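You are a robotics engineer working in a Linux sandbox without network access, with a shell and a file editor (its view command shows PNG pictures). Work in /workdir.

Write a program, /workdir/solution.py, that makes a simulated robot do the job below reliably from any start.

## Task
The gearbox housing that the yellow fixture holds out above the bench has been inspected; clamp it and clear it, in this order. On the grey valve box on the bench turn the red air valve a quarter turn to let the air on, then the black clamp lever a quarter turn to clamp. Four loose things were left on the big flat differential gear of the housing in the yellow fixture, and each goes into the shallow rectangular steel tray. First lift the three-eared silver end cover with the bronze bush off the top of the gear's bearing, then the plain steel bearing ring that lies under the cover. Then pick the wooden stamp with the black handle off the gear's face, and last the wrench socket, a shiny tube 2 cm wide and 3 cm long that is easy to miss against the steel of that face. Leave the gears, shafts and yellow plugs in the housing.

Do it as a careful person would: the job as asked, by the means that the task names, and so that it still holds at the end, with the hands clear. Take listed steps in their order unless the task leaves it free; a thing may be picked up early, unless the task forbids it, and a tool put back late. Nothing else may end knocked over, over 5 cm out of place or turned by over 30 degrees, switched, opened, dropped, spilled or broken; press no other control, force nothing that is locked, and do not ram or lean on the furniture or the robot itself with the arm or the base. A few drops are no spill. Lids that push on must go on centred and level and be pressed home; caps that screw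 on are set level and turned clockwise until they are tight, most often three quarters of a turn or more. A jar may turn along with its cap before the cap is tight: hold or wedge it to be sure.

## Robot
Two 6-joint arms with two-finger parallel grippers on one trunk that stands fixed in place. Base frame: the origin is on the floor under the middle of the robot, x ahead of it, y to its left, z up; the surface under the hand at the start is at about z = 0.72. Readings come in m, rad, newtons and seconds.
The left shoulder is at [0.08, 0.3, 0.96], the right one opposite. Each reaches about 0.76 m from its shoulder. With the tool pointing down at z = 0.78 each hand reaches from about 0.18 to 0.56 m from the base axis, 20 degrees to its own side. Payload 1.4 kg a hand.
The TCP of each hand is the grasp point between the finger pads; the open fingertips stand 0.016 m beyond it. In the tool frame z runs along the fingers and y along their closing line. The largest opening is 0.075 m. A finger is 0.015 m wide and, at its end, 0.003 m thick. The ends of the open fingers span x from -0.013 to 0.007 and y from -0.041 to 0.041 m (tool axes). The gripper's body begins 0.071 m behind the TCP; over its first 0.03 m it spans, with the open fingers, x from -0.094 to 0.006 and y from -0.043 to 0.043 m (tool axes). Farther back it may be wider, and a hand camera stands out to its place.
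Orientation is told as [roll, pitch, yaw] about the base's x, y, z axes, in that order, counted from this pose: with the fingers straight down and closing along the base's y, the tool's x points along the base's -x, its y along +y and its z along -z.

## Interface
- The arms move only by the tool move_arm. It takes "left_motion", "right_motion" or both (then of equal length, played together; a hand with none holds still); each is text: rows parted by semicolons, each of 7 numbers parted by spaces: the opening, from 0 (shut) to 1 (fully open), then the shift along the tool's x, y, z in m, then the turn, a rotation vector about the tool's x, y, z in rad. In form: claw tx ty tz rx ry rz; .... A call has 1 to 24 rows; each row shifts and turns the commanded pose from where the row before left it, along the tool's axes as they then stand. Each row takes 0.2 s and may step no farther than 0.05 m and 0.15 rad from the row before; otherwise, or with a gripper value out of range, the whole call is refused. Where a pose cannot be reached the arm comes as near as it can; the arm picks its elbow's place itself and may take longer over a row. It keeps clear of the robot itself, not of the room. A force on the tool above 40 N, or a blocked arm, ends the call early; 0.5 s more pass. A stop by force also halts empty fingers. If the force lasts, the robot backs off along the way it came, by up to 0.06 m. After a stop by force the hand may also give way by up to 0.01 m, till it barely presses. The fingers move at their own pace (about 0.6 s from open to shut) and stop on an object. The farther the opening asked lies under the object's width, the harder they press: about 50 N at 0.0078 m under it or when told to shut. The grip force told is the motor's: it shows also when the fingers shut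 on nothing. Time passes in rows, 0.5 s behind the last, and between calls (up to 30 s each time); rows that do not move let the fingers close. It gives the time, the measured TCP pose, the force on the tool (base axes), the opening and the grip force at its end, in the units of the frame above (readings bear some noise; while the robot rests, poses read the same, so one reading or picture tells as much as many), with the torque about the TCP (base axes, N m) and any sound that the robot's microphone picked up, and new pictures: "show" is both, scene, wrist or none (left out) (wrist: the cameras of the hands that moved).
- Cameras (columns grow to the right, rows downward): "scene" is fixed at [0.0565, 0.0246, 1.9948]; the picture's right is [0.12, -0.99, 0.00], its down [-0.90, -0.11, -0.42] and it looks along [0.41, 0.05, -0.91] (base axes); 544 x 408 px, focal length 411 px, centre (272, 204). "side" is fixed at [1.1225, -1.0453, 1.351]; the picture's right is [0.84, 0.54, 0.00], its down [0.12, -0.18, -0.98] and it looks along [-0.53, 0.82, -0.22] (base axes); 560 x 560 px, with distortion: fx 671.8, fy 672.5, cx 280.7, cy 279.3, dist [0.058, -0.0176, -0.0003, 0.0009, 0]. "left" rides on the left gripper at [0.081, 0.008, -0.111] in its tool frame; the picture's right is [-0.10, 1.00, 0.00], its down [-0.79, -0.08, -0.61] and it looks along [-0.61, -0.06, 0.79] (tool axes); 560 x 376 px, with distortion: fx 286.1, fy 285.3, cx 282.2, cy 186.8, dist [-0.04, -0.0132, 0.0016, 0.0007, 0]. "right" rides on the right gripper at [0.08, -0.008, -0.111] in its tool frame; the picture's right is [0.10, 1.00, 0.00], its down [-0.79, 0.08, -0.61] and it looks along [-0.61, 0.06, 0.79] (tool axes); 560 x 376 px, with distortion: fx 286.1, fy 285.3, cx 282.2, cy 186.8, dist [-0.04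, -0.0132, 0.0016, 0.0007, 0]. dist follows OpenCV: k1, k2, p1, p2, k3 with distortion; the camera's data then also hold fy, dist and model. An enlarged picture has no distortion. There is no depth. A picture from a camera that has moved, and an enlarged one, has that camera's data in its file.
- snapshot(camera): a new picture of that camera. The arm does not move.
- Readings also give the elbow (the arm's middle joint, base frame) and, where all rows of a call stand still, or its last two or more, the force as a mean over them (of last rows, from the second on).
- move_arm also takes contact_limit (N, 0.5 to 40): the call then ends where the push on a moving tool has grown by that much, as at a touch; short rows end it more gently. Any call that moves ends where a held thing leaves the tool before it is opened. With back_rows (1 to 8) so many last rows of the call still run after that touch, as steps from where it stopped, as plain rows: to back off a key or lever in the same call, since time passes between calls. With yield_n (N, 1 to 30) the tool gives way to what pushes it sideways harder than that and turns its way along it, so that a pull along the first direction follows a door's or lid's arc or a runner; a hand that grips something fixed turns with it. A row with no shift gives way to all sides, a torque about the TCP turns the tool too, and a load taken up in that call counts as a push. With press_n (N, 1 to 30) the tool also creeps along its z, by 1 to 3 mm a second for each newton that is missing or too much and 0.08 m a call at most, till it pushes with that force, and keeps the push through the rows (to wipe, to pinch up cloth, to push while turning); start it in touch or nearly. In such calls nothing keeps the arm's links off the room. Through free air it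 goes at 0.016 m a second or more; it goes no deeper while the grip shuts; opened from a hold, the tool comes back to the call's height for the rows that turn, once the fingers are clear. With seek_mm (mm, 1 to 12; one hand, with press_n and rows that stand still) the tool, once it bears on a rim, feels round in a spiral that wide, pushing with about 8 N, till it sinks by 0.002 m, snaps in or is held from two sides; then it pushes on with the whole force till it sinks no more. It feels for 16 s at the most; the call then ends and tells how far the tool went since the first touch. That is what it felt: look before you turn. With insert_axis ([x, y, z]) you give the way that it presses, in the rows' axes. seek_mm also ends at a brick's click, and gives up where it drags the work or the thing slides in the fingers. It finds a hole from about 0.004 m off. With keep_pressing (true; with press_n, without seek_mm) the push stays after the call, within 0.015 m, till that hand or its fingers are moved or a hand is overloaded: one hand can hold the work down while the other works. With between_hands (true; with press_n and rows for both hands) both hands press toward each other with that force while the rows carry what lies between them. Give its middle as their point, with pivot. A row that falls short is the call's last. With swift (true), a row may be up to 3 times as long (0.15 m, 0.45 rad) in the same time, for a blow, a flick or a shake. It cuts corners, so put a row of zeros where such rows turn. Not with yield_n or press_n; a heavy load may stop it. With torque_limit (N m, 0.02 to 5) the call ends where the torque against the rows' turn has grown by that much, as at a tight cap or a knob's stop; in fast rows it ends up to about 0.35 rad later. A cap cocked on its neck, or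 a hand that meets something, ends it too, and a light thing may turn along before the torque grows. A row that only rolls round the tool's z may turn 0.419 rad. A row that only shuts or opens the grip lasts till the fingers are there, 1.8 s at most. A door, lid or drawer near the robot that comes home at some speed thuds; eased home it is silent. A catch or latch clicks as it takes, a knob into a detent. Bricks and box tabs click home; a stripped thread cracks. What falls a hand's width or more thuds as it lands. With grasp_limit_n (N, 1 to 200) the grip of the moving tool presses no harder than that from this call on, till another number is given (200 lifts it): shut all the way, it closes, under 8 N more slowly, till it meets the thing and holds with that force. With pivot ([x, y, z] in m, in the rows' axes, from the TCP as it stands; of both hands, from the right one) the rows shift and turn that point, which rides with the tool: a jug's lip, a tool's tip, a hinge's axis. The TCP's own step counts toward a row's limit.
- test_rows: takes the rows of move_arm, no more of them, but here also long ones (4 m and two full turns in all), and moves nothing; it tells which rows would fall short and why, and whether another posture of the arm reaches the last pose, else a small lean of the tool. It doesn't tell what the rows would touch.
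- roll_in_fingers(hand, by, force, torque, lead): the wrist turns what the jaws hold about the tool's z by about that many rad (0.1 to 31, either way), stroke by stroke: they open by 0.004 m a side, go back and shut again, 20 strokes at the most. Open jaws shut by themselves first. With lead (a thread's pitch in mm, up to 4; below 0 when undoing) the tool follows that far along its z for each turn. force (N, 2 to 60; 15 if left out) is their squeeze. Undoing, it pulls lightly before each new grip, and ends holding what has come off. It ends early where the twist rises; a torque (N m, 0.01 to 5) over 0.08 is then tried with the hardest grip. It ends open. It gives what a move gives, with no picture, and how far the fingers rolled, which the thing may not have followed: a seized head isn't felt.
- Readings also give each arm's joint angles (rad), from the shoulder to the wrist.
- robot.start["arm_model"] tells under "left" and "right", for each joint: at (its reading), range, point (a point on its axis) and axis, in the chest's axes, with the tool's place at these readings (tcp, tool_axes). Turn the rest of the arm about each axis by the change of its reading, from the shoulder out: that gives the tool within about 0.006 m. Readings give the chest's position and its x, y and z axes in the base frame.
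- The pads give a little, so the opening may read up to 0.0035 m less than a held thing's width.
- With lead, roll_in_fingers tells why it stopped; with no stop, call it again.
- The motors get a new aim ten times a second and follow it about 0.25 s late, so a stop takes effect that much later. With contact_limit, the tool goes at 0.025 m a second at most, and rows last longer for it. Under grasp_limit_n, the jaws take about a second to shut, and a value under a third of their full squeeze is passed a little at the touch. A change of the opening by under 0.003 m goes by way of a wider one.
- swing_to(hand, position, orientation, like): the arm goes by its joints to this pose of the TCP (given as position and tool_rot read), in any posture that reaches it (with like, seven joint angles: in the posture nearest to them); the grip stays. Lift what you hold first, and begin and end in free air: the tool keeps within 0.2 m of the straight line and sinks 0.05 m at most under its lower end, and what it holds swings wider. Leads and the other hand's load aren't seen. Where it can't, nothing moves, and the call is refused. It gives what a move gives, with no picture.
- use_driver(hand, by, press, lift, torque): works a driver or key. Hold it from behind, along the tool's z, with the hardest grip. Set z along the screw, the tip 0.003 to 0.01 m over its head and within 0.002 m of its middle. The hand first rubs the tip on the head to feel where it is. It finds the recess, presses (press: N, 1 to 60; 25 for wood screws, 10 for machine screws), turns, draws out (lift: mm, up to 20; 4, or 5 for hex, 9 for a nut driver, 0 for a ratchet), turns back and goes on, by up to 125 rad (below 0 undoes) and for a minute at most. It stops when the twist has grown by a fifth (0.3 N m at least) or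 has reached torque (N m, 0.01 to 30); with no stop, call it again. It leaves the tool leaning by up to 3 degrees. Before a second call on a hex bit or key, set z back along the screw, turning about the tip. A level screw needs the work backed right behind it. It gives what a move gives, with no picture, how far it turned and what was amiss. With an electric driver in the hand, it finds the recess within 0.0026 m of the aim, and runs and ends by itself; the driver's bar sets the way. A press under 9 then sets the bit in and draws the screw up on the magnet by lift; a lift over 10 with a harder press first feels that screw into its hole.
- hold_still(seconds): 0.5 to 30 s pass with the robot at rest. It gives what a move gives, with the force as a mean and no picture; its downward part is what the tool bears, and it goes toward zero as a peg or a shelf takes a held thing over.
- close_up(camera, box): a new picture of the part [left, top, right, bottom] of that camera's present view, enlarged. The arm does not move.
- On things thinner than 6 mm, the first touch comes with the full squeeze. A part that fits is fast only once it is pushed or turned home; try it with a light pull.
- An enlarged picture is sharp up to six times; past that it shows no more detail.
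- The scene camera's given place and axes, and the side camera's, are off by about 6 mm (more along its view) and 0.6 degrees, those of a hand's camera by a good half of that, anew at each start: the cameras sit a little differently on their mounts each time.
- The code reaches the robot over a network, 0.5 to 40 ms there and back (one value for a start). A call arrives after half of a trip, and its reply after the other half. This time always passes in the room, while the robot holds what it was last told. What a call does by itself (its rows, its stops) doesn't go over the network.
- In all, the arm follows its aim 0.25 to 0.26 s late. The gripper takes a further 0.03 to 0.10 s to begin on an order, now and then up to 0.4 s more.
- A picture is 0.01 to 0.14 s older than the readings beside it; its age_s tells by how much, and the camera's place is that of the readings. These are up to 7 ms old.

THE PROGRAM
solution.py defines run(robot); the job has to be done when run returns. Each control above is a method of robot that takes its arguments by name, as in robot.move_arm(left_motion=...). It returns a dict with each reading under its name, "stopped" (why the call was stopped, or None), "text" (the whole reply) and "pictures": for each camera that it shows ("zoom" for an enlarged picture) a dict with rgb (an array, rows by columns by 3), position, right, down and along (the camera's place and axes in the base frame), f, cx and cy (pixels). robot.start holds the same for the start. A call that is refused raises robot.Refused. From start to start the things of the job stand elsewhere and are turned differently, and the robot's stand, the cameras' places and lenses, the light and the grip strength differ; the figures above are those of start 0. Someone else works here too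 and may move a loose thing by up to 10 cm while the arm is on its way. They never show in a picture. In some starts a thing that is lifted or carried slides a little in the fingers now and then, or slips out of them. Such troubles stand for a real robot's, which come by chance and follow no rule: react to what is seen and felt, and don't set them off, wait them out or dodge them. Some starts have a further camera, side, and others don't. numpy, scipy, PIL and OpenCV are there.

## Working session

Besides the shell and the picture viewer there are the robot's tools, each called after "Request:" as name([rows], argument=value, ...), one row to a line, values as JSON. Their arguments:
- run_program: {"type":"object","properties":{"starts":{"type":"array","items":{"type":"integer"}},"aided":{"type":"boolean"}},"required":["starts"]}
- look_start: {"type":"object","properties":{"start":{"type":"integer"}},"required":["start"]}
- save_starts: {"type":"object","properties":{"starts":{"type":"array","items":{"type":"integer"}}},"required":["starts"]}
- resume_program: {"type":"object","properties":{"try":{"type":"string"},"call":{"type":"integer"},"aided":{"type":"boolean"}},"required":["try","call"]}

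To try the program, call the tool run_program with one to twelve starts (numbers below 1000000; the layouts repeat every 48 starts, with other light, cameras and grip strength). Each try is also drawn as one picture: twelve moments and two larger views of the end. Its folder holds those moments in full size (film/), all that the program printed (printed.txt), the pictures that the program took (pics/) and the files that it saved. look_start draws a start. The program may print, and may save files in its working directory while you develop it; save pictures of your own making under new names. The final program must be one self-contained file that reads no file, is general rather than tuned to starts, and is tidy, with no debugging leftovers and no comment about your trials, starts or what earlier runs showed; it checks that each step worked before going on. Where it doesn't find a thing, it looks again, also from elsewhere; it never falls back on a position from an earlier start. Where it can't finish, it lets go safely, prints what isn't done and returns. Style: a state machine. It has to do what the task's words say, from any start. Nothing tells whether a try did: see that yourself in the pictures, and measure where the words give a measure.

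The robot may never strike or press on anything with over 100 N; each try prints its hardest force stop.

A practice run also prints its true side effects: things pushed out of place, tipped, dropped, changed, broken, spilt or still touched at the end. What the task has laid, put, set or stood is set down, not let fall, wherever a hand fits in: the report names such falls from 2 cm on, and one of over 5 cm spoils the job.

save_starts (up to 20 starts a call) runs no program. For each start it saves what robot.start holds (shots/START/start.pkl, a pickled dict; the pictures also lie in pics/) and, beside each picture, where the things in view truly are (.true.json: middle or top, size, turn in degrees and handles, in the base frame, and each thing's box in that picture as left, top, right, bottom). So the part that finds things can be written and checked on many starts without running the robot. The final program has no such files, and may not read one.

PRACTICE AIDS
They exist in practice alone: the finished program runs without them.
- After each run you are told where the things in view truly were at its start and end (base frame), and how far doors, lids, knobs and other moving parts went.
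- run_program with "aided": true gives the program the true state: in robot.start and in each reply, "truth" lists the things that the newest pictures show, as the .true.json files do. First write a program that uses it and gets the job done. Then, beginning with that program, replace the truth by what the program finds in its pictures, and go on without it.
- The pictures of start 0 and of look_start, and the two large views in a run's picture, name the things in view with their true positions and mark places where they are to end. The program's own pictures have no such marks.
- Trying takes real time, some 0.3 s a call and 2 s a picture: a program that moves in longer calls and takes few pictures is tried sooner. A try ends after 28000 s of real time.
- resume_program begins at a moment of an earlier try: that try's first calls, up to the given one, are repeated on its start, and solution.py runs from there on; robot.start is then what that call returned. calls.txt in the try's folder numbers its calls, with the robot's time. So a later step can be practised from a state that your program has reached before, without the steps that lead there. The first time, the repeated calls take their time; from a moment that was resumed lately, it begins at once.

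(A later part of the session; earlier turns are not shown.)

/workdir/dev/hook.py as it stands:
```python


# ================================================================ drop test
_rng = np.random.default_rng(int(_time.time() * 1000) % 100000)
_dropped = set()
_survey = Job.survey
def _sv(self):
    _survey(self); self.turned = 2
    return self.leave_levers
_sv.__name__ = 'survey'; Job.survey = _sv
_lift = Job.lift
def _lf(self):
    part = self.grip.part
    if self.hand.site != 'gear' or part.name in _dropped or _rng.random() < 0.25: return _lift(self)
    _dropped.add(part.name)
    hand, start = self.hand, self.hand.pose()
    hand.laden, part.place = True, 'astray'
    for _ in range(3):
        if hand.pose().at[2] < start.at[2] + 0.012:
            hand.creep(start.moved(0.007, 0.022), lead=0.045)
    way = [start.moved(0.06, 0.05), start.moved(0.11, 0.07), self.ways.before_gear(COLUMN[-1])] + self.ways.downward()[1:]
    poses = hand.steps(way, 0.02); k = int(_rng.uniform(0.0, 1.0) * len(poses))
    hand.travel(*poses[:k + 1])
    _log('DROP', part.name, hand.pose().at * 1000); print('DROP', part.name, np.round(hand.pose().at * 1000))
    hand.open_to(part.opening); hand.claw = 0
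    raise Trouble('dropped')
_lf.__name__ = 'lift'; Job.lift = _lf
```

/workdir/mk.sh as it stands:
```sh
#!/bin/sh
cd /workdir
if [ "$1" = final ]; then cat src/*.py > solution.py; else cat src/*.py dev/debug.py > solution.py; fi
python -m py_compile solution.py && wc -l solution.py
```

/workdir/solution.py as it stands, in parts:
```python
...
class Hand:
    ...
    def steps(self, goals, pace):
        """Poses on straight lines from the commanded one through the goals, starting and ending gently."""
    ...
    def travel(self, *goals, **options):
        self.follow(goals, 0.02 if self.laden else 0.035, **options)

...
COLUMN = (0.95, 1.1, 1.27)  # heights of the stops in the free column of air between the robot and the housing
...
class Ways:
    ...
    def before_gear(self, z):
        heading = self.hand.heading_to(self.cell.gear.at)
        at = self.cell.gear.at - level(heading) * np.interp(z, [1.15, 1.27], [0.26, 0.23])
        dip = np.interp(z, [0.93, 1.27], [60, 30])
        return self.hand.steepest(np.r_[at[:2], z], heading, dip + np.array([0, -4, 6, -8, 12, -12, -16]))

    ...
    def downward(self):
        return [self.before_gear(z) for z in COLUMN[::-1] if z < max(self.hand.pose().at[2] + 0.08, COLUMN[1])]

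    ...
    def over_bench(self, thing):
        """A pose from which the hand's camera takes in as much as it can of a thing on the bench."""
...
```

```bash
cd /workdir; python - <<'E'
s=open('dev/hook.py').read()
s=s.replace("+ self.ways.downward()[1:]\n    poses = hand.steps(way, 0.02); k = int(_rng.uniform(0.0, 1.0) * len(poses))\n    hand.travel(*poses[:k + 1])",
"""+ [self.ways.before_gear(z) for z in COLUMN[1::-1]]
    hand.travel(*way); hand.site = 'tray'
    poses = hand.steps([self.ways.over_bench(self.cell.tray)], 0.02); k = int(_rng.uniform(0.0, 1.0) ** 2 * len(poses))
    hand.travel(*poses[:k + 1])""").replace("_rng.random() < 0.25","_rng.random() < 0.1")
open('dev/hook2.py','w').write(s)
E
cat dev/hook2.py | tail -20; ./mk.sh; cat dev/hook2.py >> solution.py
```

```text
    return self.leave_levers
_sv.__name__ = 'survey'; Job.survey = _sv
_lift = Job.lift
def _lf(self):
    part = self.grip.part
    if self.hand.site != 'gear' or part.name in _dropped or _rng.random() < 0.1: return _lift(self)
    _dropped.add(part.name)
    hand, start = self.hand, self.hand.pose()
    hand.laden, part.place = True, 'astray'
    for _ in range(3):
        if hand.pose().at[2] < start.at[2] + 0.012:
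            hand.creep(start.moved(0.007, 0.022), lead=0.045)
    way = [start.moved(0.06, 0.05), start.moved(0.11, 0.07), self.ways.before_gear(COLUMN[-1])] + [self.ways.before_gear(z) for z in COLUMN[1::-1]]
    hand.travel(*way); hand.site = 'tray'
    poses = hand.steps([self.ways.over_bench(self.cell.tray)], 0.02); k = int(_rng.uniform(0.0, 1.0) ** 2 * len(poses))
    hand.travel(*poses[:k + 1])
    _log('DROP', part.name, hand.pose().at * 1000); print('DROP', part.name, np.round(hand.pose().at * 1000))
    hand.open_to(part.opening); hand.claw = 0
    raise Trouble('dropped')
_lf.__name__ = 'lift'; Job.lift = _lf
1712 solution.py
```

Request:
run_program(starts=[11,13,17,36,19,40], aided=true)

```text
start 11: the program ran to its end; ended at 1121 s after 303 calls; force stops 0; side effects: end cover on the floor; stamp was dropped, not set down; picture: runs/044_start11/film.png
truly, at the start (base frame, m): red air valve middle [0.58, -0.096, 0.794], turned to 0.0 degrees (shut 0.0, open 90.0); black clamp lever middle [0.596, -0.205, 0.794], turned to 90.0 degrees (shut 0.0, open 90.0); bearing end cover middle [0.63, 0.296, 1.227], turned -90.0 degrees; steel drip tray middle [0.361, -0.131, 0.732], turned 41.0 degrees; bearing outer ring middle [0.627, 0.299, 1.209], turned -90.0 degrees; inspection stamp middle [0.558, 0.258, 1.195], turned -59.0 degrees; socket middle [0.565, 0.34, 1.175], turned -90.0 degrees; taper roller bearing middle [0.56, 0.28, 0.735], turned -60.0 degrees; taper roller bearing middle [0.56, 0.36, 0.735], turned -90.0 degrees; taper roller bearing middle [0.56, 0.2, 0.735], turned -30.0 degrees; taper roller bearing middle [0.56, 0.12, 0.735], turned 0.0 degrees; blue parts tray middle [0.61, 0.24, 0.729], turned -90.0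 degrees; bolts drawer middle [0.386, -0.52, 0.597], slid to 0.0 (shut 0.0, open 0.36); gauge power key middle [0.628, -0.58, 0.855], slid to -0.0 (shut 0.0, open 0.002); gauge plunger middle [0.64, -0.58, 0.801], slid to -0.0 (shut 0.0, open 0.037); differential gear middle [0.627, 0.299, 1.111], turned -39.0 degrees
truly, at the end (base frame, m): red air valve middle [0.58, -0.096, 0.794], turned to 0.0 degrees (shut 0.0, open 90.0); black clamp lever middle [0.596, -0.205, 0.794], turned to 90.0 degrees (shut 0.0, open 90.0); bearing end cover middle [0.022, 0.338, 0.021], turned 30.0 degrees; steel drip tray middle [0.374, -0.039, 0.732], turned 42.0 degrees; bearing outer ring middle [0.312, 0.218, 0.728], turned 57.0 degrees; inspection stamp middle [0.317, 0.332, 0.733], turned -142.0 degrees; socket middle [0.262, 0.213, 0.73], turned 95.0 degrees; taper roller bearing middle [0.56, 0.28, 0.735], turned -60.0 degrees; taper roller bearing middle [0.56, 0.36, 0.735], turned -90.0 degrees; taper roller bearing middle [0.56, 0.2, 0.735], turned -30.0 degrees; differential gear middle [0.627, 0.299, 1.111], turned -39.0 degrees; blue parts tray middle [0.61, 0.24, 0.729], turned -90.0 degrees; taper roller bearing middle [0.56, 0.12, 0.735], turned 0.0 degrees; short-pinion output shaft middle [0.682, 0.185, 1.082], turned -22.0 degrees; gauge power key middle [0.628, -0.58, 0.855], slid to -0.0 (shut 0.0, open 0.002); bolts drawer middle [0.386, -0.52, 0.597], slid to 0.0 (shut 0.0, open 0.36)
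truly, parts that move: red air valve turns from 0 (shut) to 90 (open) degrees: 0 at the start, 0 to 0 on the way, 0 at the end; black clamp lever turns from 0 (shut) to 90 (open) degrees: 90 at the start, 90 to 90 on the way, 90 at the end; bolts drawer slides from 0 (shut) to 360 (open) mm: 0 at the start, 0 to 0 on the way, 0 at the end; gauge power key slides from 0 (shut) to 2 (open) mm: -0 at the start, -0 to -0 on the way, -0 at the end; gauge plunger slides from 0 (shut) to 37 (open) mm: -0 at the start, -0 to -0 on the way, -0 at the end; gauge lifting lever turns from 0 (shut) to 60 (open) degrees: -0 at the start, -0 to -0 on the way, -0 at the end; bronze bush slides from 0 (shut) to 11 (open) mm: 0 at the start, 0 to 0 on the way, -0 at the end; yellow clamp jaw slides from -3 (shut) to 40 (open) mm: 0.7 at the start, 0.7 to 0.7 on the way, 0.7 at the end
DROP end cover [362. 259. 959.]
Setback: dropped.
Setback: the end cover is not where it was.
Setback: the left hand does not recognise what is before it.
Setback: the left hand does not recognise what is before it.
Setback: the left hand does not recognise what is before it.
Setback: the left hand does not recognise what is before it.
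DROP bearing ring [329.  69. 910.]
Setback: dropped.
Setback: the left hand does not recognise what is before it.
Setback: the left hand does not recognise what is before it.
Setback: the left hand does not recognise what is before it.
Setback: the left hand does not recognise what is before it.
Setback: the left hand does not recognise what is before it.
DROP stamp [361. 232. 935.]
Setback: dropped.
Setback: the left hand does not recognise what is before it.
Setback: the left hand does not recognise what is before it.
Setback: the left hand does not recognise what is before it.
Setback: the left hand does not recognise what is before it.
Setback: the left hand does not recognise what is before it.
DROP socket [324.  53. 900.]
Setback: dropped.
Setback: the left hand does not recognise what is before it.
Setback: the left hand does not recognise what is before it.
Setback: the left hand does not recognise what is before it.
Setback: the left hand does not recognise what is before it.
Setback: the left hand does not recognise what is before it.
Not done: the end cover, the bearing ring, the stamp, the socket.
[1121.3] END real 2185

start 13: the program ran to its end; ended at 1301 s after 271 calls; force stops 0; side effects: end cover on the floor; bearing cup on the floor; socket on the floor; end cover was dropped, not set down; socket was dropped, not set down; bearing cup was dropped, not set down; picture: runs/044_start13/film.png
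truly, at the start (base frame, m): red air valve middle [0.58, -0.096, 0.794], turned to 0.0 degrees (shut 0.0, open 90.0); black clamp lever middle [0.596, -0.205, 0.794], turned to 90.0 degrees (shut 0.0, open 90.0); bearing end cover middle [0.63, 0.296, 1.227], turned -90.0 degrees; steel drip tray middle [0.349, 0.079, 0.732], turned 150.0 degrees; bearing outer ring middle [0.627, 0.299, 1.209], turned -90.0 degrees; inspection stamp middle [0.558, 0.258, 1.195], turned -59.0 degrees; socket middle [0.565, 0.34, 1.175], turned -90.0 degrees; taper roller bearing middle [0.56, 0.28, 0.735], turned -60.0 degrees; taper roller bearing middle [0.56, 0.36, 0.735], turned -90.0 degrees; taper roller bearing middle [0.56, 0.2, 0.735], turned -30.0 degrees; taper roller bearing middle [0.56, 0.12, 0.735], turned 0.0 degrees; blue parts tray middle [0.61, 0.24, 0.729], turned -90.0 degrees; bolts drawer middle [0.386, -0.52, 0.597], slid to 0.0 (shut 0.0, open 0.36); gauge power key middle [0.628, -0.58, 0.855], slid to -0.0 (shut 0.0, open 0.002); gauge plunger middle [0.64, -0.58, 0.801], slid to -0.0 (shut 0.0, open 0.037); differential gear middle [0.627, 0.299, 1.111], turned -39.0 degrees
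truly, at the end (base frame, m): red air valve middle [0.58, -0.096, 0.794], turned to 0.0 degrees (shut 0.0, open 90.0); black clamp lever middle [0.596, -0.205, 0.794], turned to 90.0 degrees (shut 0.0, open 90.0); bearing end cover middle [-0.022, 0.365, 0.025], turned -114.0 degrees; steel drip tray middle [0.347, 0.075, 0.732], turned 150.0 degrees; bearing outer ring middle [0.085, 0.487, 0.013], turned -66.0 degrees; inspection stamp middle [0.313, 0.042, 0.737], turned -128.0 degrees; socket middle [0.672, -0.292, 0.01], turned 91.0 degrees; taper roller bearing middle [0.56, 0.28, 0.735], turned -60.0 degrees; taper roller bearing middle [0.56, 0.36, 0.735], turned -90.0 degrees; taper roller bearing middle [0.56, 0.2, 0.735], turned -30.0 degrees; differential gear middle [0.627, 0.299, 1.111], turned -39.0 degrees; blue parts tray middle [0.61, 0.24, 0.729], turned -90.0 degrees; taper roller bearing middle [0.56, 0.12, 0.735], turned 0.0 degrees; short-pinion output shaft middle [0.682, 0.185, 1.082], turned -22.0 degrees; gearbox housing middle [0.706, 0.268, 1.061], turned -39.0 degrees; bolts drawer middle [0.386, -0.52, 0.597], slid to 0.0 (shut 0.0, open 0.36)
truly, parts that move: red air valve turns from 0 (shut) to 90 (open) degrees: 0 at the start, 0 to 0 on the way, 0 at the end; black clamp lever turns from 0 (shut) to 90 (open) degrees: 90 at the start, 90 to 90 on the way, 90 at the end; bolts drawer slides from 0 (shut) to 360 (open) mm: 0 at the start, 0 to 0 on the way, 0 at the end; gauge power key slides from 0 (shut) to 2 (open) mm: -0 at the start, -0 to -0 on the way, -0 at the end; gauge plunger slides from 0 (shut) to 37 (open) mm: -0 at the start, -0 to -0 on the way, -0 at the end; gauge lifting lever turns from 0 (shut) to 60 (open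) degrees: -0 at the start, -0 to -0 on the way, -0 at the end; bronze bush slides from 0 (shut) to 11 (open) mm: 0 at the start, 0 to 0 on the way, -0 at the end; yellow clamp jaw slides from -3 (shut) to 40 (open) mm: 0.7 at the start, 0.7 to 0.7 on the way, 0.7 at the end
DROP end cover [332. 217. 927.]
Setback: dropped.
Setback: the end cover is not where it was.
Setback: the end cover is not where it was.
Setback: the end cover is not where it was.
Setback: the end cover is not where it was.
Setback: the end cover is not where it was.
DROP bearing ring [372. 292. 964.]
Setback: dropped.
DROP stamp [375. 294. 953.]
Setback: dropped.
DROP socket [289. 139. 878.]
Setback: dropped.
Not done: the end cover.
[1301.0] END real 2587

start 17: the program ran to its end; ended at 508 s after 230 calls; force stops 0; side effects: stamp on the floor; socket was dropped, not set down; end cover was dropped, not set down; stamp was dropped, not set down; picture: runs/044_start17/film.png
truly, at the start (base frame, m): red air valve middle [0.58, -0.146, 0.794], turned to 0.0 degrees (shut 0.0, open 90.0); black clamp lever middle [0.596, -0.255, 0.794], turned to 90.0 degrees (shut 0.0, open 90.0); bearing end cover middle [0.63, 0.246, 1.227], turned -90.0 degrees; steel drip tray middle [0.334, -0.069, 0.732], turned 166.0 degrees; bearing outer ring middle [0.627, 0.249, 1.209], turned -90.0 degrees; inspection stamp middle [0.558, 0.208, 1.195], turned -59.0 degrees; socket middle [0.565, 0.29, 1.175], turned -90.0 degrees; taper roller bearing middle [0.56, 0.31, 0.735], turned -90.0 degrees; taper roller bearing middle [0.56, 0.23, 0.735], turned -60.0 degrees; taper roller bearing middle [0.56, 0.15, 0.735], turned -30.0 degrees; blue parts tray middle [0.61, 0.19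, 0.729], turned -90.0 degrees; plugs drawer middle [0.386, -0.07, 0.597], slid to 0.0 (shut 0.0, open 0.36); taper roller bearing middle [0.56, 0.07, 0.735], turned 0.0 degrees; differential gear middle [0.627, 0.249, 1.111], turned -39.0 degrees; gauge plunger middle [0.64, -0.63, 0.801], slid to -0.0 (shut 0.0, open 0.037); gauge lifting lever middle [0.645, -0.674, 0.858], turned to -0.0 degrees (shut 0.0, open 60.0)
truly, at the end (base frame, m): red air valve middle [0.58, -0.146, 0.794], turned to 0.0 degrees (shut 0.0, open 90.0); black clamp lever middle [0.596, -0.255, 0.794], turned to 90.0 degrees (shut 0.0, open 90.0); bearing end cover middle [0.335, -0.117, 0.734], turned -156.0 degrees; steel drip tray middle [0.334, -0.068, 0.732], turned 165.0 degrees; bearing outer ring middle [0.39, -0.027, 0.732], turned 38.0 degrees; inspection stamp middle [0.491, 0.477, 0.013], turned -10.0 degrees; socket middle [0.29, -0.06, 0.734], turned -131.0 degrees; taper roller bearing middle [0.56, 0.23, 0.735], turned -60.0 degrees; taper roller bearing middle [0.56, 0.31, 0.735], turned -90.0 degrees; differential gear middle [0.627, 0.249, 1.111], turned -39.0 degrees; taper roller bearing middle [0.56, 0.15, 0.735], turned -30.0 degrees; blue parts tray middle [0.61, 0.19, 0.729], turned -90.0 degrees; taper roller bearing middle [0.56, 0.07, 0.735], turned 0.0 degrees; short-pinion output shaft middle [0.682, 0.135, 1.082], turned -22.0 degrees; bolts drawer middle [0.386, -0.57, 0.597], slid to 0.0 (shut 0.0, open 0.36); gearbox housing middle [0.706, 0.218, 1.061], turned -39.0 degrees
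truly, parts that move: red air valve turns from 0 (shut) to 90 (open) degrees: 0 at the start, 0 to 0 on the way, 0 at the end; black clamp lever turns from 0 (shut) to 90 (open) degrees: 90 at the start, 90 to 90 on the way, 90 at the end; plugs drawer slides from 0 (shut) to 360 (open) mm: 0 at the start, 0 to 0 on the way, 0 at the end; gauge plunger slides from 0 (shut) to 37 (open) mm: -0 at the start, -0 to -0 on the way, -0 at the end; gauge lifting lever turns from 0 (shut) to 60 (open) degrees: -0 at the start, -0 to -0 on the way, -0 at the end; bronze bush slides from 0 (shut) to 11 (open) mm: 0 at the start, 0 to 0 on the way, 0 at the end; bolts drawer slides from 0 (shut) to 360 (open) mm: 0 at the start, 0 to 0 on the way, 0 at the end; yellow clamp jaw slides from -3 (shut) to 40 (open) mm: 0.7 at the start, 0.7 to 0.7 on the way, 0.7 at the end
DROP end cover [363. 268. 963.]
Setback: dropped.
DROP bearing ring [294.  17. 882.]
Setback: dropped.
DROP stamp [374. 268. 937.]
Setback: dropped.
DROP socket [358. 221. 926.]
Setback: dropped.
Not done: the stamp.
[508.3] END real 978

start 36: the program ran to its end; ended at 1387 s after 297 calls; force stops 0; side effects: end cover on the floor; stamp was dropped, not set down; bearing cup was dropped, not set down; end cover was dropped, not set down; picture: runs/044_start36/film.png
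truly, at the start (base frame, m): red air valve middle [0.53, -0.146, 0.794], turned to 0.0 degrees (shut 0.0, open 90.0); black clamp lever middle [0.546, -0.255, 0.794], turned to 90.0 degrees (shut 0.0, open 90.0); bearing end cover middle [0.58, 0.246, 1.227], turned -90.0 degrees; steel drip tray middle [0.293, -0.127, 0.732], turned 11.0 degrees; bearing outer ring middle [0.577, 0.249, 1.209], turned -90.0 degrees; inspection stamp middle [0.508, 0.208, 1.195], turned -59.0 degrees; socket middle [0.515, 0.29, 1.175], turned -90.0 degrees; taper roller bearing middle [0.51, 0.31, 0.735], turned -90.0 degrees; taper roller bearing middle [0.51, 0.23, 0.735], turned -60.0 degrees; taper roller bearing middle [0.51, 0.15, 0.735], turned -30.0 degrees; blue parts tray middle [0.56, 0.19, 0.729], turned -90.0 degrees; taper roller bearing middle [0.51, 0.07, 0.735], turned 0.0 degrees; differential gear middle [0.577, 0.249, 1.111], turned -39.0 degrees; plugs drawer middle [0.336, -0.07, 0.597], slid to 0.0 (shut 0.0, open 0.36); gauge plunger middle [0.59, -0.63, 0.801], slid to -0.0 (shut 0.0, open 0.037); bolts drawer middle [0.336, -0.57, 0.597], slid to 0.0 (shut 0.0, open 0.36)
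truly, at the end (base frame, m): red air valve middle [0.53, -0.146, 0.794], turned to 0.0 degrees (shut 0.0, open 90.0); black clamp lever middle [0.546, -0.255, 0.794], turned to 90.0 degrees (shut 0.0, open 90.0); bearing end cover middle [-0.997, 0.639, 0.01], turned 145.0 degrees; steel drip tray middle [0.293, -0.127, 0.732], turned 11.0 degrees; bearing outer ring middle [0.26, -0.089, 0.732], turned -113.0 degrees; inspection stamp middle [0.295, 0.395, 0.733], turned 51.0 degrees; socket middle [0.283, 0.009, 0.73], turned 104.0 degrees; taper roller bearing middle [0.51, 0.31, 0.735], turned -90.0 degrees; taper roller bearing middle [0.51, 0.23, 0.735], turned -60.0 degrees; differential gear middle [0.577, 0.249, 1.111], turned -39.0 degrees; taper roller bearing middle [0.51, 0.15, 0.735], turned -30.0 degrees; blue parts tray middle [0.56, 0.19, 0.729], turned -90.0 degrees; taper roller bearing middle [0.51, 0.07, 0.735], turned 0.0 degrees; short-pinion output shaft middle [0.632, 0.135, 1.082], turned -22.0 degrees; gauge lifting lever middle [0.595, -0.674, 0.858], turned to -0.0 degrees (shut 0.0, open 60.0); gauge plunger middle [0.59, -0.63, 0.801], slid to -0.0 (shut 0.0, open 0.037)
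truly, parts that move: red air valve turns from 0 (shut) to 90 (open) degrees: 0 at the start, 0 to 0 on the way, 0 at the end; black clamp lever turns from 0 (shut) to 90 (open) degrees: 90 at the start, 90 to 90 on the way, 90 at the end; plugs drawer slides from 0 (shut) to 360 (open) mm: 0 at the start, 0 to 0 on the way, 0 at the end; gauge plunger slides from 0 (shut) to 37 (open) mm: -0 at the start, -0 to -0 on the way, -0 at the end; bolts drawer slides from 0 (shut) to 360 (open) mm: 0 at the start, 0 to 0 on the way, 0 at the end; gauge lifting lever turns from 0 (shut) to 60 (open) degrees: -0 at the start, -0 to -0 on the way, -0 at the end; bronze bush slides from 0 (shut) to 11 (open) mm: 0 at the start, 0 to 0 on the way, -0 at the end; yellow clamp jaw slides from -3 (shut) to 40 (open) mm: 0.7 at the start, 0.7 to 0.7 on the way, 0.7 at the end
DROP end cover [297. 102. 913.]
Setback: dropped.
Setback: the end cover is not where it was.
Setback: the end cover is not where it was.
Setback: the end cover is not where it was.
Setback: the end cover is not where it was.
Setback: the end cover is not where it was.
DROP bearing ring [319. 271. 950.]
Setback: dropped.
DROP stamp [322. 266. 940.]
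Setback: dropped.
DROP socket [284.  31. 891.]
Setback: dropped.
Not done: the end cover, the socket.
[1387.1] END real 2703

start 19: the program ran to its end; ended at 624 s after 253 calls; force stops 0; side effects: stamp was dropped, not set down; picture: runs/044_start19/film.png
truly, at the start (base frame, m): red air valve middle [0.343, -0.548, 0.794], turned to 0.0 degrees (shut 0.0, open 90.0); black clamp lever middle [0.276, -0.637, 0.794], turned to 90.0 degrees (shut 0.0, open 90.0); bearing end cover middle [0.655, -0.307, 1.227], turned -135.0 degrees; steel drip tray middle [0.247, -0.301, 0.732], turned -41.0 degrees; bearing outer ring middle [0.654, -0.303, 1.209], turned -135.0 degrees; inspection stamp middle [0.577, -0.282, 1.195], turned -104.0 degrees; socket middle [0.64, -0.23, 1.175], turned -135.0 degrees; gauge plunger middle [0.042, -0.933, 0.801], slid to -0.0 (shut 0.0, open 0.037); plugs drawer middle [0.259, -0.358, 0.597], slid to 0.0 (shut 0.0, open 0.36); taper roller bearing middle [0.481, -0.382, 0.735], turned -45.0 degrees; gauge lifting lever middle [0.015, -0.968, 0.858], turned to -0.0 degrees (shut 0.0, open 60.0); short-pinion output shaft middle [0.59, 0.365, 1.314], turned -95.0 degrees; gearbox housing middle [0.676, 0.366, 1.294], turned -112.0 degrees; input shaft middle [0.656, 0.277, 1.357], turned -61.0 degrees
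truly, at the end (base frame, m): red air valve middle [0.343, -0.548, 0.794], turned to 0.0 degrees (shut 0.0, open 90.0); black clamp lever middle [0.276, -0.637, 0.794], turned to 90.0 degrees (shut 0.0, open 90.0); bearing end cover middle [0.236, -0.284, 0.734], turned -127.0 degrees; steel drip tray middle [0.254, -0.294, 0.732], turned -40.0 degrees; bearing outer ring middle [0.322, -0.262, 0.732], turned -70.0 degrees; inspection stamp middle [0.379, -0.361, 0.733], turned 75.0 degrees; socket middle [0.295, -0.318, 0.734], turned -20.0 degrees; taper roller bearing middle [0.481, -0.382, 0.735], turned -45.0 degrees; taper roller bearing middle [0.537, -0.325, 0.735], turned -75.0 degrees; bronze bush middle [0.236, -0.284, 0.745], slid to 0.0 (shut 0.0, open 0.011); short-pinion output shaft middle [0.613, -0.422, 1.082], turned -67.0 degrees; taper roller bearing middle [0.594, -0.269, 0.735], turned -105.0 degrees; differential gear middle [0.655, -0.303, 1.111], turned -84.0 degrees; blue parts tray middle [0.601, -0.332, 0.729], turned -135.0 degrees; gearbox housing middle [0.689, -0.381, 1.061], turned -84.0 degrees; taper roller bearing middle [0.651, -0.212, 0.735], turned -135.0 degrees
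truly, parts that move: red air valve turns from 0 (shut) to 90 (open) degrees: 0 at the start, 0 to 0 on the way, 0 at the end; black clamp lever turns from 0 (shut) to 90 (open) degrees: 90 at the start, 90 to 90 on the way, 90 at the end; gauge plunger slides from 0 (shut) to 37 (open) mm: -0 at the start, -0 to -0 on the way, -0 at the end; plugs drawer slides from 0 (shut) to 360 (open) mm: 0 at the start, 0 to 0 on the way, 0 at the end; gauge lifting lever turns from 0 (shut) to 60 (open) degrees: -0 at the start, -0 to -0 on the way, -0 at the end; bronze bush slides from 0 (shut) to 11 (open) mm: 0 at the start, 0 to 0 on the way, 0 at the end; yellow clamp jaw slides from -3 (shut) to 40 (open) mm: 0.7 at the start, 0.7 to 0.7 on the way, 0.7 at the end
DROP end cover [ 296. -286.  891.]
Setback: dropped.
DROP stamp [ 382. -310.  937.]
Setback: dropped.
Setback: the stamp is not where it was.
Setback: the right arm stopped in row 3 (right hand): the arm was blocked (forearm on something outside); the commanded pose is now the measured one.
Setback: the stamp is not where it was.
Setback: the stamp is not where it was.
Setback: the stamp is not where it was.
DROP socket [ 293. -283.  879.]
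Setback: dropped.
Not done: the stamp.
[623.6] END real 1359

start 40: the program ran to its end; ended at 1063 s after 322 calls; force stops 0; side effects: end cover on the floor; bearing cup on the floor; socket was dropped, not set down; end cover was dropped, not set down; bearing cup was dropped, not set down; picture: runs/044_start40/film.png
truly, at the start (base frame, m): red air valve middle [0.58, -0.146, 0.794], turned to 0.0 degrees (shut 0.0, open 90.0); black clamp lever middle [0.596, -0.255, 0.794], turned to 90.0 degrees (shut 0.0, open 90.0); bearing end cover middle [0.63, 0.246, 1.227], turned -90.0 degrees; steel drip tray middle [0.396, -0.195, 0.732], turned 55.0 degrees; bearing outer ring middle [0.627, 0.249, 1.209], turned -90.0 degrees; inspection stamp middle [0.558, 0.208, 1.195], turned -59.0 degrees; socket middle [0.565, 0.29, 1.175], turned -90.0 degrees; taper roller bearing middle [0.56, 0.31, 0.735], turned -90.0 degrees; taper roller bearing middle [0.56, 0.23, 0.735], turned -60.0 degrees; taper roller bearing middle [0.56, 0.15, 0.735], turned -30.0 degrees; blue parts tray middle [0.61, 0.19, 0.729], turned -90.0 degrees; plugs drawer middle [0.386, -0.07, 0.597], slid to 0.0 (shut 0.0, open 0.36); taper roller bearing middle [0.56, 0.07, 0.735], turned 0.0 degrees; bolts drawer middle [0.386, -0.57, 0.597], slid to 0.0 (shut 0.0, open 0.36); differential gear middle [0.627, 0.249, 1.111], turned -39.0 degrees; gauge plunger middle [0.64, -0.63, 0.801], slid to -0.0 (shut 0.0, open 0.037)
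truly, at the end (base frame, m): red air valve middle [0.58, -0.146, 0.794], turned to 0.0 degrees (shut 0.0, open 90.0); black clamp lever middle [0.596, -0.255, 0.794], turned to 90.0 degrees (shut 0.0, open 90.0); bearing end cover middle [-0.338, 0.341, 0.021], turned 25.0 degrees; steel drip tray middle [0.397, -0.194, 0.732], turned 55.0 degrees; bearing outer ring middle [0.214, 0.74, 0.033], turned -90.0 degrees; inspection stamp middle [0.341, -0.199, 0.737], turned 34.0 degrees; socket middle [0.478, -0.207, 0.734], turned -146.0 degrees; taper roller bearing middle [0.56, 0.31, 0.735], turned -90.0 degrees; taper roller bearing middle [0.56, 0.23, 0.735], turned -60.0 degrees; differential gear middle [0.627, 0.249, 1.111], turned -39.0 degrees; taper roller bearing middle [0.56, 0.15, 0.735], turned -30.0 degrees; blue parts tray middle [0.61, 0.19, 0.729], turned -90.0 degrees; taper roller bearing middle [0.56, 0.07, 0.735], turned 0.0 degrees; short-pinion output shaft middle [0.682, 0.135, 1.082], turned -22.0 degrees; gearbox housing middle [0.706, 0.218, 1.061], turned -39.0 degrees; bolts drawer middle [0.386, -0.57, 0.597], slid to 0.0 (shut 0.0, open 0.36)
truly, parts that move: red air valve turns from 0 (shut) to 90 (open) degrees: 0 at the start, 0 to 0 on the way, 0 at the end; black clamp lever turns from 0 (shut) to 90 (open) degrees: 90 at the start, 90 to 90 on the way, 90 at the end; plugs drawer slides from 0 (shut) to 360 (open) mm: 0 at the start, 0 to 0 on the way, 0 at the end; bolts drawer slides from 0 (shut) to 360 (open) mm: 0 at the start, 0 to 0 on the way, 0 at the end; gauge plunger slides from 0 (shut) to 37 (open) mm: -0 at the start, -0 to -0 on the way, -0 at the end; gauge lifting lever turns from 0 (shut) to 60 (open) degrees: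 -0 at the start, -0 to -0 on the way, -0 at the end; bronze bush slides from 0 (shut) to 11 (open) mm: 0 at the start, 0 to 0 on the way, -0 at the end; yellow clamp jaw slides from -3 (shut) to 40 (open) mm: 0.7 at the start, 0.7 to 0.7 on the way, 0.7 at the end
DROP end cover [337. -61. 898.]
Setback: dropped.
Setback: the end cover is not where it was.
Setback: the end cover is not where it was.
Setback: the end cover is not where it was.
Setback: the end cover is not where it was.
Setback: the end cover is not where it was.
DROP bearing ring [371. 239. 953.]
Setback: dropped.
Setback: the bearing ring is not where it was.
DROP stamp [338. -43. 896.]
Setback: dropped.
DROP socket [368. 266. 955.]
Setback: dropped.
Not done: the end cover.
[1063.0] END real 2041
```

```bash
cd /workdir; grep -n -E "STATE|TROUBLE|TRUTH|recognise|changes|DROP|seek|register tray" runs/044_start11/log.txt | sed -n 14,75p | cut -c1-150; echo; for f in runs/0*/log.txt; do n=$(grep "TRUTH steel drip" $f | awk '{gsub(/[\[\]]/," "); if(!x){x=$6;y=$7}; d=sqrt(($6-x)^2+($7-y)^2); if(d>m)m=d} END{print int(m)}'); [ "$n" -gt 12 ] && echo $f $n; done; ls -d runs/*start11
```

```text
14:[  0.0]   seek other33 [4] at [ 625.9  293.9 1161. ] yaw -0 moved [0.3 1.  0. ] e 0.67 t 0.00
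15:[  0.0]   seek steel drip tray [] at [ 359.6 -133.3  720. ] yaw 41 moved [ -60.4 -133.3    0. ] e 0.68 t 0.00
16:[  0.0]   seek steel drip tray [5] at [ 357.6 -131.7  720. ] yaw 41 moved [-2.   1.6  0. ] e 0.67 t 0.00
17:[  0.0] STATE leave_levers end cover real 14
19:[  8.0] STATE view_gear end cover real 16
21:[ 11.8]   seek bearing end cover [6] at [ 628.7  290.7 1217. ] yaw -61 moved [0.1 0.  0. ] e 0.74 t 0.10
22:[ 11.8]   seek inspection stamp [7] at [ 556.5  253.6 1161. ] yaw -61 moved [-69.2 -39.3   0. ] e 0.52 t 0.73
23:[ 11.8]   seek inspection stamp [8] at [ 556.4  253.6 1161. ] yaw -60 moved [-0. -0.  0.] e 0.53 t 0.73
27:[ 17.9] STATE choose_grip end cover real 31
29:[ 17.9] STATE approach end cover real 55
33:[ 31.2]   seek bearing end cover [12] at [ 629.3  291.3 1217. ] yaw -61 moved [0.6 0.6 0. ] e 0.41 t 0.68
36:[ 35.6]   seek bearing end cover [14] at [ 626.8  290.7 1217. ] yaw -61 moved [-1.9  0.   0. ] e 0.40 t 0.43
38:[ 35.6] STATE close_in end cover real 70
49:[ 58.3] DROP end cover [362.3 258.8 958.9]
52:[ 59.9] STATE recover end cover real 89
54:[ 61.2] STATE search end cover real 90
56:[ 64.2]     TRUTH bearing end cover [ 21. 238.  56.] -11.0 tilt 7 [0.04, 0.072]
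57:[ 64.2]   changes 15 0
59:[ 66.3]     TRUTH bearing end cover [ 20. 336.  22.] 29.0 tilt 173 [0.007, 0.038]
60:[ 66.3]   changes 16 0
62:[ 68.3]     TRUTH bearing end cover [ 22. 338.  21.] 30.0 tilt 180 [0.011, 0.031]
63:[ 68.3]   changes 17 0
64:[ 68.3]   recognise bearing end cover 18 spot [ 357.6 -131.7  720. ] foot [ 445.9 -100.9  715.5] tilt 97 e 0.61
65:[ 68.3]   recognise bearing end cover 19 spot [ 625.7  292.9 1161. ] foot [ 638.   343.2 1154.7] tilt 72 e 0.35
66:[ 68.3] STATE view_astray end cover real 208
68:[123.6]   register tray 20 e 0.40 off [0.6 1.2 1.7] [-2.   0.6  3.3] change [0.6 1.2 1.7] [-2.   0.6  3.3] q [ 1.  -0.  -0.1  0.7  2.  -2.4] [ 1.4 
70:[127.9]   seek bearing end cover [21] at [426.5 -88.7 750.8] yaw 133 moved [-20.4  20.3 -11.8] e 0.35 t 0.00
72:[127.9] STATE pinch end cover real 242
75:[136.1]   seek bearing end cover [22] at [421.2 -76.8 747.1] yaw 133 moved [-5.2 12.  -3.6] e 0.41 t 0.00
77:[139.2]     TRUTH steel drip tray [373. -37. 732.] 42.0 tilt 0 [0.72, 0.745]
78:[139.2]   seek bearing end cover [23] at [409.6 -67.9 742.3] yaw 133 moved [-11.6   8.8  -4.8] e 0.04 t 0.00
79:[139.2] TROUBLE the end cover is not where it was
80:[139.2] STATE recover end cover real 253
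82:[143.8] STATE search end cover real 255
84:[148.6]   recognise bearing end cover 24 spot [409.6 -67.9 720. ] foot [ 433.6 -116.   711.3] tilt 86 e 0.41
85:[148.6]   changes 25 1
86:[148.6]   recognise bearing end cover 26 spot [373.2 -40.1 720. ] foot [382.2 -39.  723.1] tilt 85 e 0.16
88:[197.4]   recognise bearing end cover 27 spot [409.6 -67.9 720. ] foot [454.  -97.6 711.3] tilt 86 e 0.42
89:[197.4]   changes 28 1
90:[197.4]   recognise bearing end cover 29 spot [373.3 -40.3 720. ] foot [369.5 -35.1 719.4] tilt 85 e 0.18
92:[245.5]   recognise bearing end cover 30 spot [409.6 -67.9 720. ] foot [ 441.2 -108.6  720.7] tilt 88 e 0.41
93:[245.5]   changes 31 1
94:[245.5]   recognise bearing end cover 32 spot [373.4 -40.1 720. ] foot [364.1 -33.7 720.2] tilt 85 e 0.18
95:[245.5]   recognise bearing end cover 33 spot [ 357.6 -131.7  720. ] foot [302.  -73.3 710.5] tilt 79 e 0.54
96:[245.5]   recognise bearing end cover 34 spot [ 625.7  292.9 1161. ] foot [ 639.7  346.2 1157.7] tilt 69 e 0.34
97:[245.5] STATE view_astray end cover real 765
99:[354.8]   register tray 35 e 0.15 off [0. 0. 0.] [ 0. -0.  0.] change [-0.5 -1.3 -1.3] [ 2.  -0.6 -3.3] q [0. 0. 0. 0. 0. 0.] [0. 0. 0.]
100:[354.8] TROUBLE the left hand does not recognise what is before it
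101:[354.8] STATE recover end cover real 794
102:[354.8] STATE search end cover real 794
104:[361.5]   recognise bearing end cover 36 spot [304.9 -76.  720. ] foot [284.8 -53.4 712.9] tilt 101 e 0.61
105:[361.5] STATE view_astray end cover real 823
107:[383.3]   register tray 37 e 0.17 off [0. 0. 0.] [0. 0. 0.] change [0. 0. 0.] [0. 0. 0.] q [0. 0. 0. 0. 0. 0.] [0. 0. 0.]
108:[383.3] TROUBLE the left hand does not recognise what is before it
109:[383.3] STATE recover end cover real 844
110:[383.3] STATE search end cover real 844
112:[390.5]   recognise bearing end cover 38 spot [279.1 -59.2 720. ] foot [290.  -58.5 715.5] tilt 101 e 0.61
113:[390.5] STATE view_astray end cover real 895
115:[414.7]   register tray 39 e 0.18 off [0. 0. 0.] [0. 0. 0.] change [0. 0. 0.] [0. 0. 0.] q [0. 0. 0. 0. 0. 0.] [0. 0. 0.]
116:[414.7] TROUBLE the left hand does not recognise what is before it
117:[414.7] STATE recover end cover real 914
118:[414.7] STATE search end cover real 914

runs/041_start115/log.txt 13
runs/044_start11/log.txt 94
runs/042_start11
runs/044_start11
```

```bash
cd /workdir; for s in 13 36 40 19 17; do echo == $s; grep -E "STATE (search|view_astray|pinch)|TROUBLE|TRUTH (bearing|insp|socket)|recognise|DROP" runs/044_start$s/log.txt | awk '/recognise/{ if ($NF>=0.39) {sub(/spot.*foot/,""); print}; next} /TRUTH/{if(on)print; on=0; next} /DROP/{on=1} /STATE/{next} {print}' | cut -c1-110 | sed 's/  */ /g' | head -42; done
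```

```text
== 13
[ 56.4] DROP end cover [332.2 217.4 926.8]
[ 62.7] TRUTH bearing end cover [-22. 365. 25.] -114.0 tilt 142 [-0.01, 0.06]
[ 62.7] recognise bearing end cover 17 [513.9 332.9 714.4] tilt 107 e 0.44
[ 62.7] recognise bearing end cover 18 [266.1 65.4 717.9] tilt 95 e 0.63
[131.9] TROUBLE the end cover is not where it was
[138.0] recognise bearing end cover 21 [285.3 101.9 720.2] tilt 86 e 0.47
[184.3] recognise bearing end cover 24 [283.5 97.8 717.5] tilt 95 e 0.66
[206.3] TROUBLE the end cover is not where it was
[212.0] recognise bearing end cover 27 [298.7 122.2 720.1] tilt 86 e 0.49
[212.0] recognise bearing end cover 30 [513.4 327.1 718.8] tilt 107 e 0.43
[277.9] recognise bearing end cover 31 [298.7 122.2 720.4] tilt 86 e 0.47
[277.9] recognise bearing end cover 34 [544.1 439.3 716.3] tilt 108 e 0.50
[382.8] recognise bearing end cover 38 [512.8 106.1 717.7] tilt 107 e 0.49
[382.8] recognise bearing end cover 39 [336.2 13.4 720.2] tilt 96 e 0.53
[507.8] TROUBLE the end cover is not where it was
[513.1] recognise bearing end cover 43 [571.6 456. 729.4] tilt 79 e 0.46
[513.1] recognise bearing end cover 46 [514.1 334.3 713.8] tilt 71 e 0.44
[605.1] recognise bearing end cover 47 [521.1 438.5 716.1] tilt 108 e 0.43
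[665.7] recognise bearing end cover 52 [512.1 326.3 721.4] tilt 107 e 0.45
[665.7] recognise bearing end cover 53 [513.8 111.6 713.5] tilt 73 e 0.42
[665.7] recognise bearing end cover 54 [332.6 8.7 720.5] tilt 96 e 0.53
[788.5] TROUBLE the end cover is not where it was
[794.8] recognise bearing end cover 58 [333.4 -38.7 721.6] tilt 87 e 0.41
[849.8] recognise bearing end cover 61 [334.2 -37.9 716.8] tilt 95 e 0.40
[905.5] recognise bearing end cover 64 [358.3 45.7 719.2] tilt 86 e 0.41
[905.5] recognise bearing end cover 66 [518.8 336.5 723.1] tilt 107 e 0.48
[905.5] recognise bearing end cover 67 [513. 111.4 715.7] tilt 107 e 0.52
[905.5] recognise bearing end cover 68 [400.5 -14.3 715.6] tilt 102 e 0.61
[1015.0] TROUBLE the end cover is not where it was
[1067.0] DROP bearing ring [372.2 291.9 964.4]
[1073.0] TRUTH bearing outer ring [ 85. 487. 13.] -66.0 tilt 10 [-0.002, 0.028]
[1077.0] recognise bearing outer ring 84 [410.4 67.2 718.8] tilt 95 e 0.61
[1139.6] DROP stamp [374.6 294.5 953.1]
[1145.4] TRUTH inspection stamp [325. 412. 733.] -117.0 tilt 91 [0.719, 0.746]
[1145.4] recognise inspection stamp 94 [345.5 399.2 720.6] tilt 91 e 0.87
[1272.1] DROP socket [288.7 138.5 878.2]
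[1279.0] TRUTH socket [ 672. -292. 10.] 91.0 tilt 80 [-0.008, 0.028]
[1292.5] recognise socket 115 [577.8 351.2 720.1] tilt 157 e 0.47
[1292.5] recognise socket 116 [410.2 136.7 720. ] tilt 84 e 0.61
== 36
[ 65.1] DROP end cover [297.4 101.7 913.3]
[ 71.9] TRUTH bearing end cover [-997. 639. 10.] 145.0 tilt 0 [0.0, 0.02]
[ 96.4] recognise bearing end cover 20 [204.4 -91.1 720.4] tilt 87 e 0.51
[185.7] TROUBLE the end cover is not where it was
[283.2] recognise bearing end cover 33 [ 216. -153. 720.1] tilt 88 e 0.49
[404.9] TROUBLE the end cover is not where it was
[414.4] recognise bearing end cover 37 [ 216.4 -161.7 723. ] tilt 88 e 0.45
[440.2] recognise bearing end cover 39 [ 216.2 -156.3 714.5] tilt 89 e 0.45
[499.9] recognise bearing end cover 42 [ 216.4 -162.2 722.8] tilt 87 e 0.41
[499.9] recognise bearing end cover 45 [ 214.7 -150.8 719.8] tilt 87 e 0.49
[632.8] TROUBLE the end cover is not where it was
[642.2] recognise bearing end cover 49 [ 221.1 -183.5 715.1] tilt 93 e 0.46
[715.1] recognise bearing end cover 57 [256.2 -27.4 721.2] tilt 93 e 0.51
[818.4] TROUBLE the end cover is not where it was
[826.9] recognise bearing end cover 61 [300.4 -19. 720.4] tilt 94 e 0.53
[857.2] recognise bearing end cover 63 [294.6 -20.1 719.9] tilt 93 e 0.43
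[917.3] recognise bearing end cover 66 [295.9 -19.9 720. ] tilt 93 e 0.51
[917.3] recognise bearing end cover 69 [ 219.1 -170.1 716.8] tilt 92 e 0.45
[1014.1] TROUBLE the end cover is not where it was
[1069.2] DROP bearing ring [318.5 271.1 949.7]
[1075.0] TRUTH bearing outer ring [286. 250. 728.] -90.0 tilt 0 [0.72, 0.736]
[1075.0] recognise bearing outer ring 82 [282.3 249.7 719.8] tilt 0 e 0.81
[1198.9] DROP stamp [321.5 265.7 940.1]
[1204.6] TRUTH inspection stamp [295. 395. 733.] 51.0 tilt 91 [0.719, 0.746]
[1238.3] recognise inspection stamp 105 [ 359.8 -172.6 718.2] tilt 173 e 0.39
[1238.3] recognise inspection stamp 107 [ 645.1 307.2 1161.9] tilt 157 e 0.43
[1343.0] DROP socket [284.2 31.2 891.4]
[1350.7] TRUTH socket [283. 9. 730.] 104.0 tilt 90 [0.715, 0.746]
[1376.0] recognise socket 126 [ 294.5 -107.5 720. ] tilt 85 e 0.40
== 40
[ 60.8] DROP end cover [336.6 -60.8 897.9]
[ 68.6] TRUTH bearing end cover [-338. 341. 21.] 25.0 tilt 180 [0.011, 0.031]
[ 72.4] recognise bearing end cover 18 [ 462. -266.2 714. ] tilt 74 e 0.45
[ 72.4] recognise bearing end cover 19 [ 664.9 326.8 1157.3] tilt 120 e 0.42
[138.6] TROUBLE the end cover is not where it was
[146.5] recognise bearing end cover 22 [ 462.1 -273.1 720.2] tilt 106 e 0.52
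[167.3] recognise bearing end cover 24 [ 463.7 -271.9 722.1] tilt 106 e 0.46
[191.1] recognise bearing end cover 26 [ 462.1 -273.1 720.2] tilt 106 e 0.51
[191.1] recognise bearing end cover 28 [ 460.9 -267.8 713.6] tilt 74 e 0.46
[191.1] recognise bearing end cover 29 [ 657.5 341.8 1163.5] tilt 123 e 0.42
[274.8] TROUBLE the end cover is not where it was
[283.0] recognise bearing end cover 32 [ 536.4 -242.2 715.7] tilt 72 e 0.66
[302.0] TROUBLE the end cover is not where it was
[309.0] recognise bearing end cover 35 [ 540.5 -281.5 717.3] tilt 72 e 0.50
[337.6] recognise bearing end cover 37 [ 534.8 -279.4 714.7] tilt 72 e 0.53
[363.7] recognise bearing end cover 39 [ 534.6 -280. 713.8] tilt 72 e 0.51
[363.7] recognise bearing end cover 41 [ 375.5 -278.8 719.6] tilt 89 e 0.57
[363.7] recognise bearing end cover 42 [ 656.3 328.4 1158.1] tilt 124 e 0.46
[455.7] TROUBLE the end cover is not where it was
[527.6] recognise bearing end cover 51 [ 343.2 -249.2 723.5] tilt 89 e 0.52
[527.6] recognise bearing end cover 52 [ 664.9 326.8 1157.5] tilt 120 e 0.44
[629.4] TROUBLE the end cover is not where it was
[690.5] DROP bearing ring [370.8 239.5 952.6]
[696.7] TRUTH bearing outer ring [214. 740. 33.] -90.0 tilt 90 [-0.01, 0.076]
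[700.8] recognise bearing outer ring 66 [ 469.7 -134.9 718.8] tilt 95 e 0.49
[700.8] recognise bearing outer ring 67 [ 631.9 331.2 1159.8] tilt 59 e 0.48
[739.4] TROUBLE the bearing ring is not where it was
[749.1] recognise bearing outer ring 72 [ 472.2 -135.5 718.6] tilt 96 e 0.55
[755.4] recognise bearing outer ring 74 [ 444.2 -135.4 714. ] tilt 84 e 0.57
[761.5] recognise bearing outer ring 76 [ 439.6 -132.2 714. ] tilt 84 e 0.47
[761.5] recognise bearing outer ring 78 [ 420.2 -105.1 720.2] tilt 84 e 0.50
[761.5] recognise bearing outer ring 79 [ 633.2 330.2 1159.3] tilt 60 e 0.54
[825.4] DROP stamp [337.6 -42.7 896. ]
[832.9] TRUTH inspection stamp [422. 47. 733.] 99.0 tilt 91 [0.719, 0.746]
[832.9] recognise inspection stamp 88 [425.7 49.4 721.9] tilt 89 e 0.81
[965.1] DROP socket [367.9 265.7 955.4]
[970.9] TRUTH socket [471. -20. 730.] -59.0 tilt 90 [0.72, 0.741]
[970.9] recognise socket 104 [479.1 -15.8 720. ] tilt 86 e 0.46
[976.0] recognise socket 106 [479. -15.8 720. ] tilt 86 e 0.46
[981.4] recognise socket 108 [479. -15.9 720. ] tilt 86 e 0.48
== 19
[ 59.2] DROP end cover [ 296.1 -285.9 890.8]
[ 65.2] TRUTH bearing end cover [ 229. -291. 734.] -128.0 tilt 0 [0.724, 0.744]
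[ 67.3] recognise bearing end cover 17 [ 224.8 -279.7 719.1] tilt 2 e 0.67
[285.4] DROP stamp [ 382.2 -309.7 937.3]
[291.3] TRUTH inspection stamp [ 379. -361. 733.] 75.0 tilt 91 [0.719, 0.746]
[291.3] recognise inspection stamp 49 [ 376.8 -347.1 716.7] tilt 97 e 0.62
[317.5] TROUBLE the stamp is not where it was
[325.6] recognise inspection stamp 53 [ 376.1 -349. 719.9] tilt 98 e 0.77
[342.3] TROUBLE the right arm stopped in row 3 (right hand): the arm was blocked (forearm on something outside
[346.5] recognise inspection stamp 56 [ 375.7 -349.3 719.7] tilt 98 e 0.62
[355.1] TROUBLE the stamp is not where it was
[360.1] recognise inspection stamp 59 [ 283.5 -338.9 718.2] tilt 30 e 0.43
[360.1] recognise inspection stamp 62 [ 377.6 -345.3 720.2] tilt 97 e 0.43
[386.9] recognise inspection stamp 67 [ 376.9 -348.1 720.2] tilt 97 e 0.59
[428.0] TROUBLE the stamp is not where it was
[433.2] recognise inspection stamp 72 [ 266.6 -177.9 710.5] tilt 137 e 0.43
[461.4] recognise inspection stamp 74 [ 378.4 -344.8 717. ] tilt 97 e 0.39
[461.4] recognise inspection stamp 79 [ 377.4 -345. 715.7] tilt 98 e 0.68
[514.3] TROUBLE the stamp is not where it was
[572.0] DROP socket [ 293.4 -283.2 878.8]
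[578.7] TRUTH socket [ 295. -318. 734.] -20.0 tilt 90 [0.719, 0.75]
[578.7] recognise socket 90 [ 364. -259.5 719.4] tilt 4 e 0.43
[587.7] recognise socket 94 [ 303.2 -310.9 720. ] tilt 85 e 0.54
[587.7] recognise socket 95 [ 363.9 -259.5 719.4] tilt 4 e 0.41
[601.5] recognise socket 99 [ 303.2 -310.7 720. ] tilt 84 e 0.51
[601.5] recognise socket 100 [ 363.9 -259.6 719.4] tilt 4 e 0.39
[601.5] recognise socket 101 [ 273.1 -258.2 719.7] tilt 2 e 0.55
== 17
[ 57.9] DROP end cover [363.1 267.7 963.4]
[ 63.3] TRUTH bearing end cover [324. 268. 730.] -105.0 tilt 0 [0.72, 0.74]
[ 63.3] recognise bearing end cover 16 [329. 260.5 719.7] tilt 0 e 0.76
[184.1] DROP bearing ring [294.3 17.1 882.3]
[191.6] TRUTH bearing outer ring [390. -27. 732.] 38.0 tilt 180 [0.724, 0.74]
[191.6] recognise bearing outer ring 34 [398.2 -34.2 717.8] tilt 4 e 0.76
[240.1] DROP stamp [373.9 268.4 937.3]
[245.6] TRUTH inspection stamp [491. 477. 13.] -10.0 tilt 91 [-0.001, 0.026]
[265.9] recognise inspection stamp 48 [283.1 -97.3 720.2] tilt 92 e 0.41
[265.9] recognise inspection stamp 49 [ 693.3 308. 1160.8] tilt 161 e 0.43
[323.2] recognise inspection stamp 65 [283.2 -97.4 720.4] tilt 92 e 0.41
[323.2] recognise inspection stamp 66 [ 694.1 308.1 1160.9] tilt 161 e 0.44
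[410.0] DROP socket [358. 221.2 926.3]
[416.1] TRUTH socket [289. 150. 730.] -19.0 tilt 81 [0.713, 0.748]
[416.1] recognise socket 74 [295. 142.2 720. ] tilt 82 e 0.44
[429.3] recognise socket 79 [295. 142.2 720. ] tilt 81 e 0.46
```

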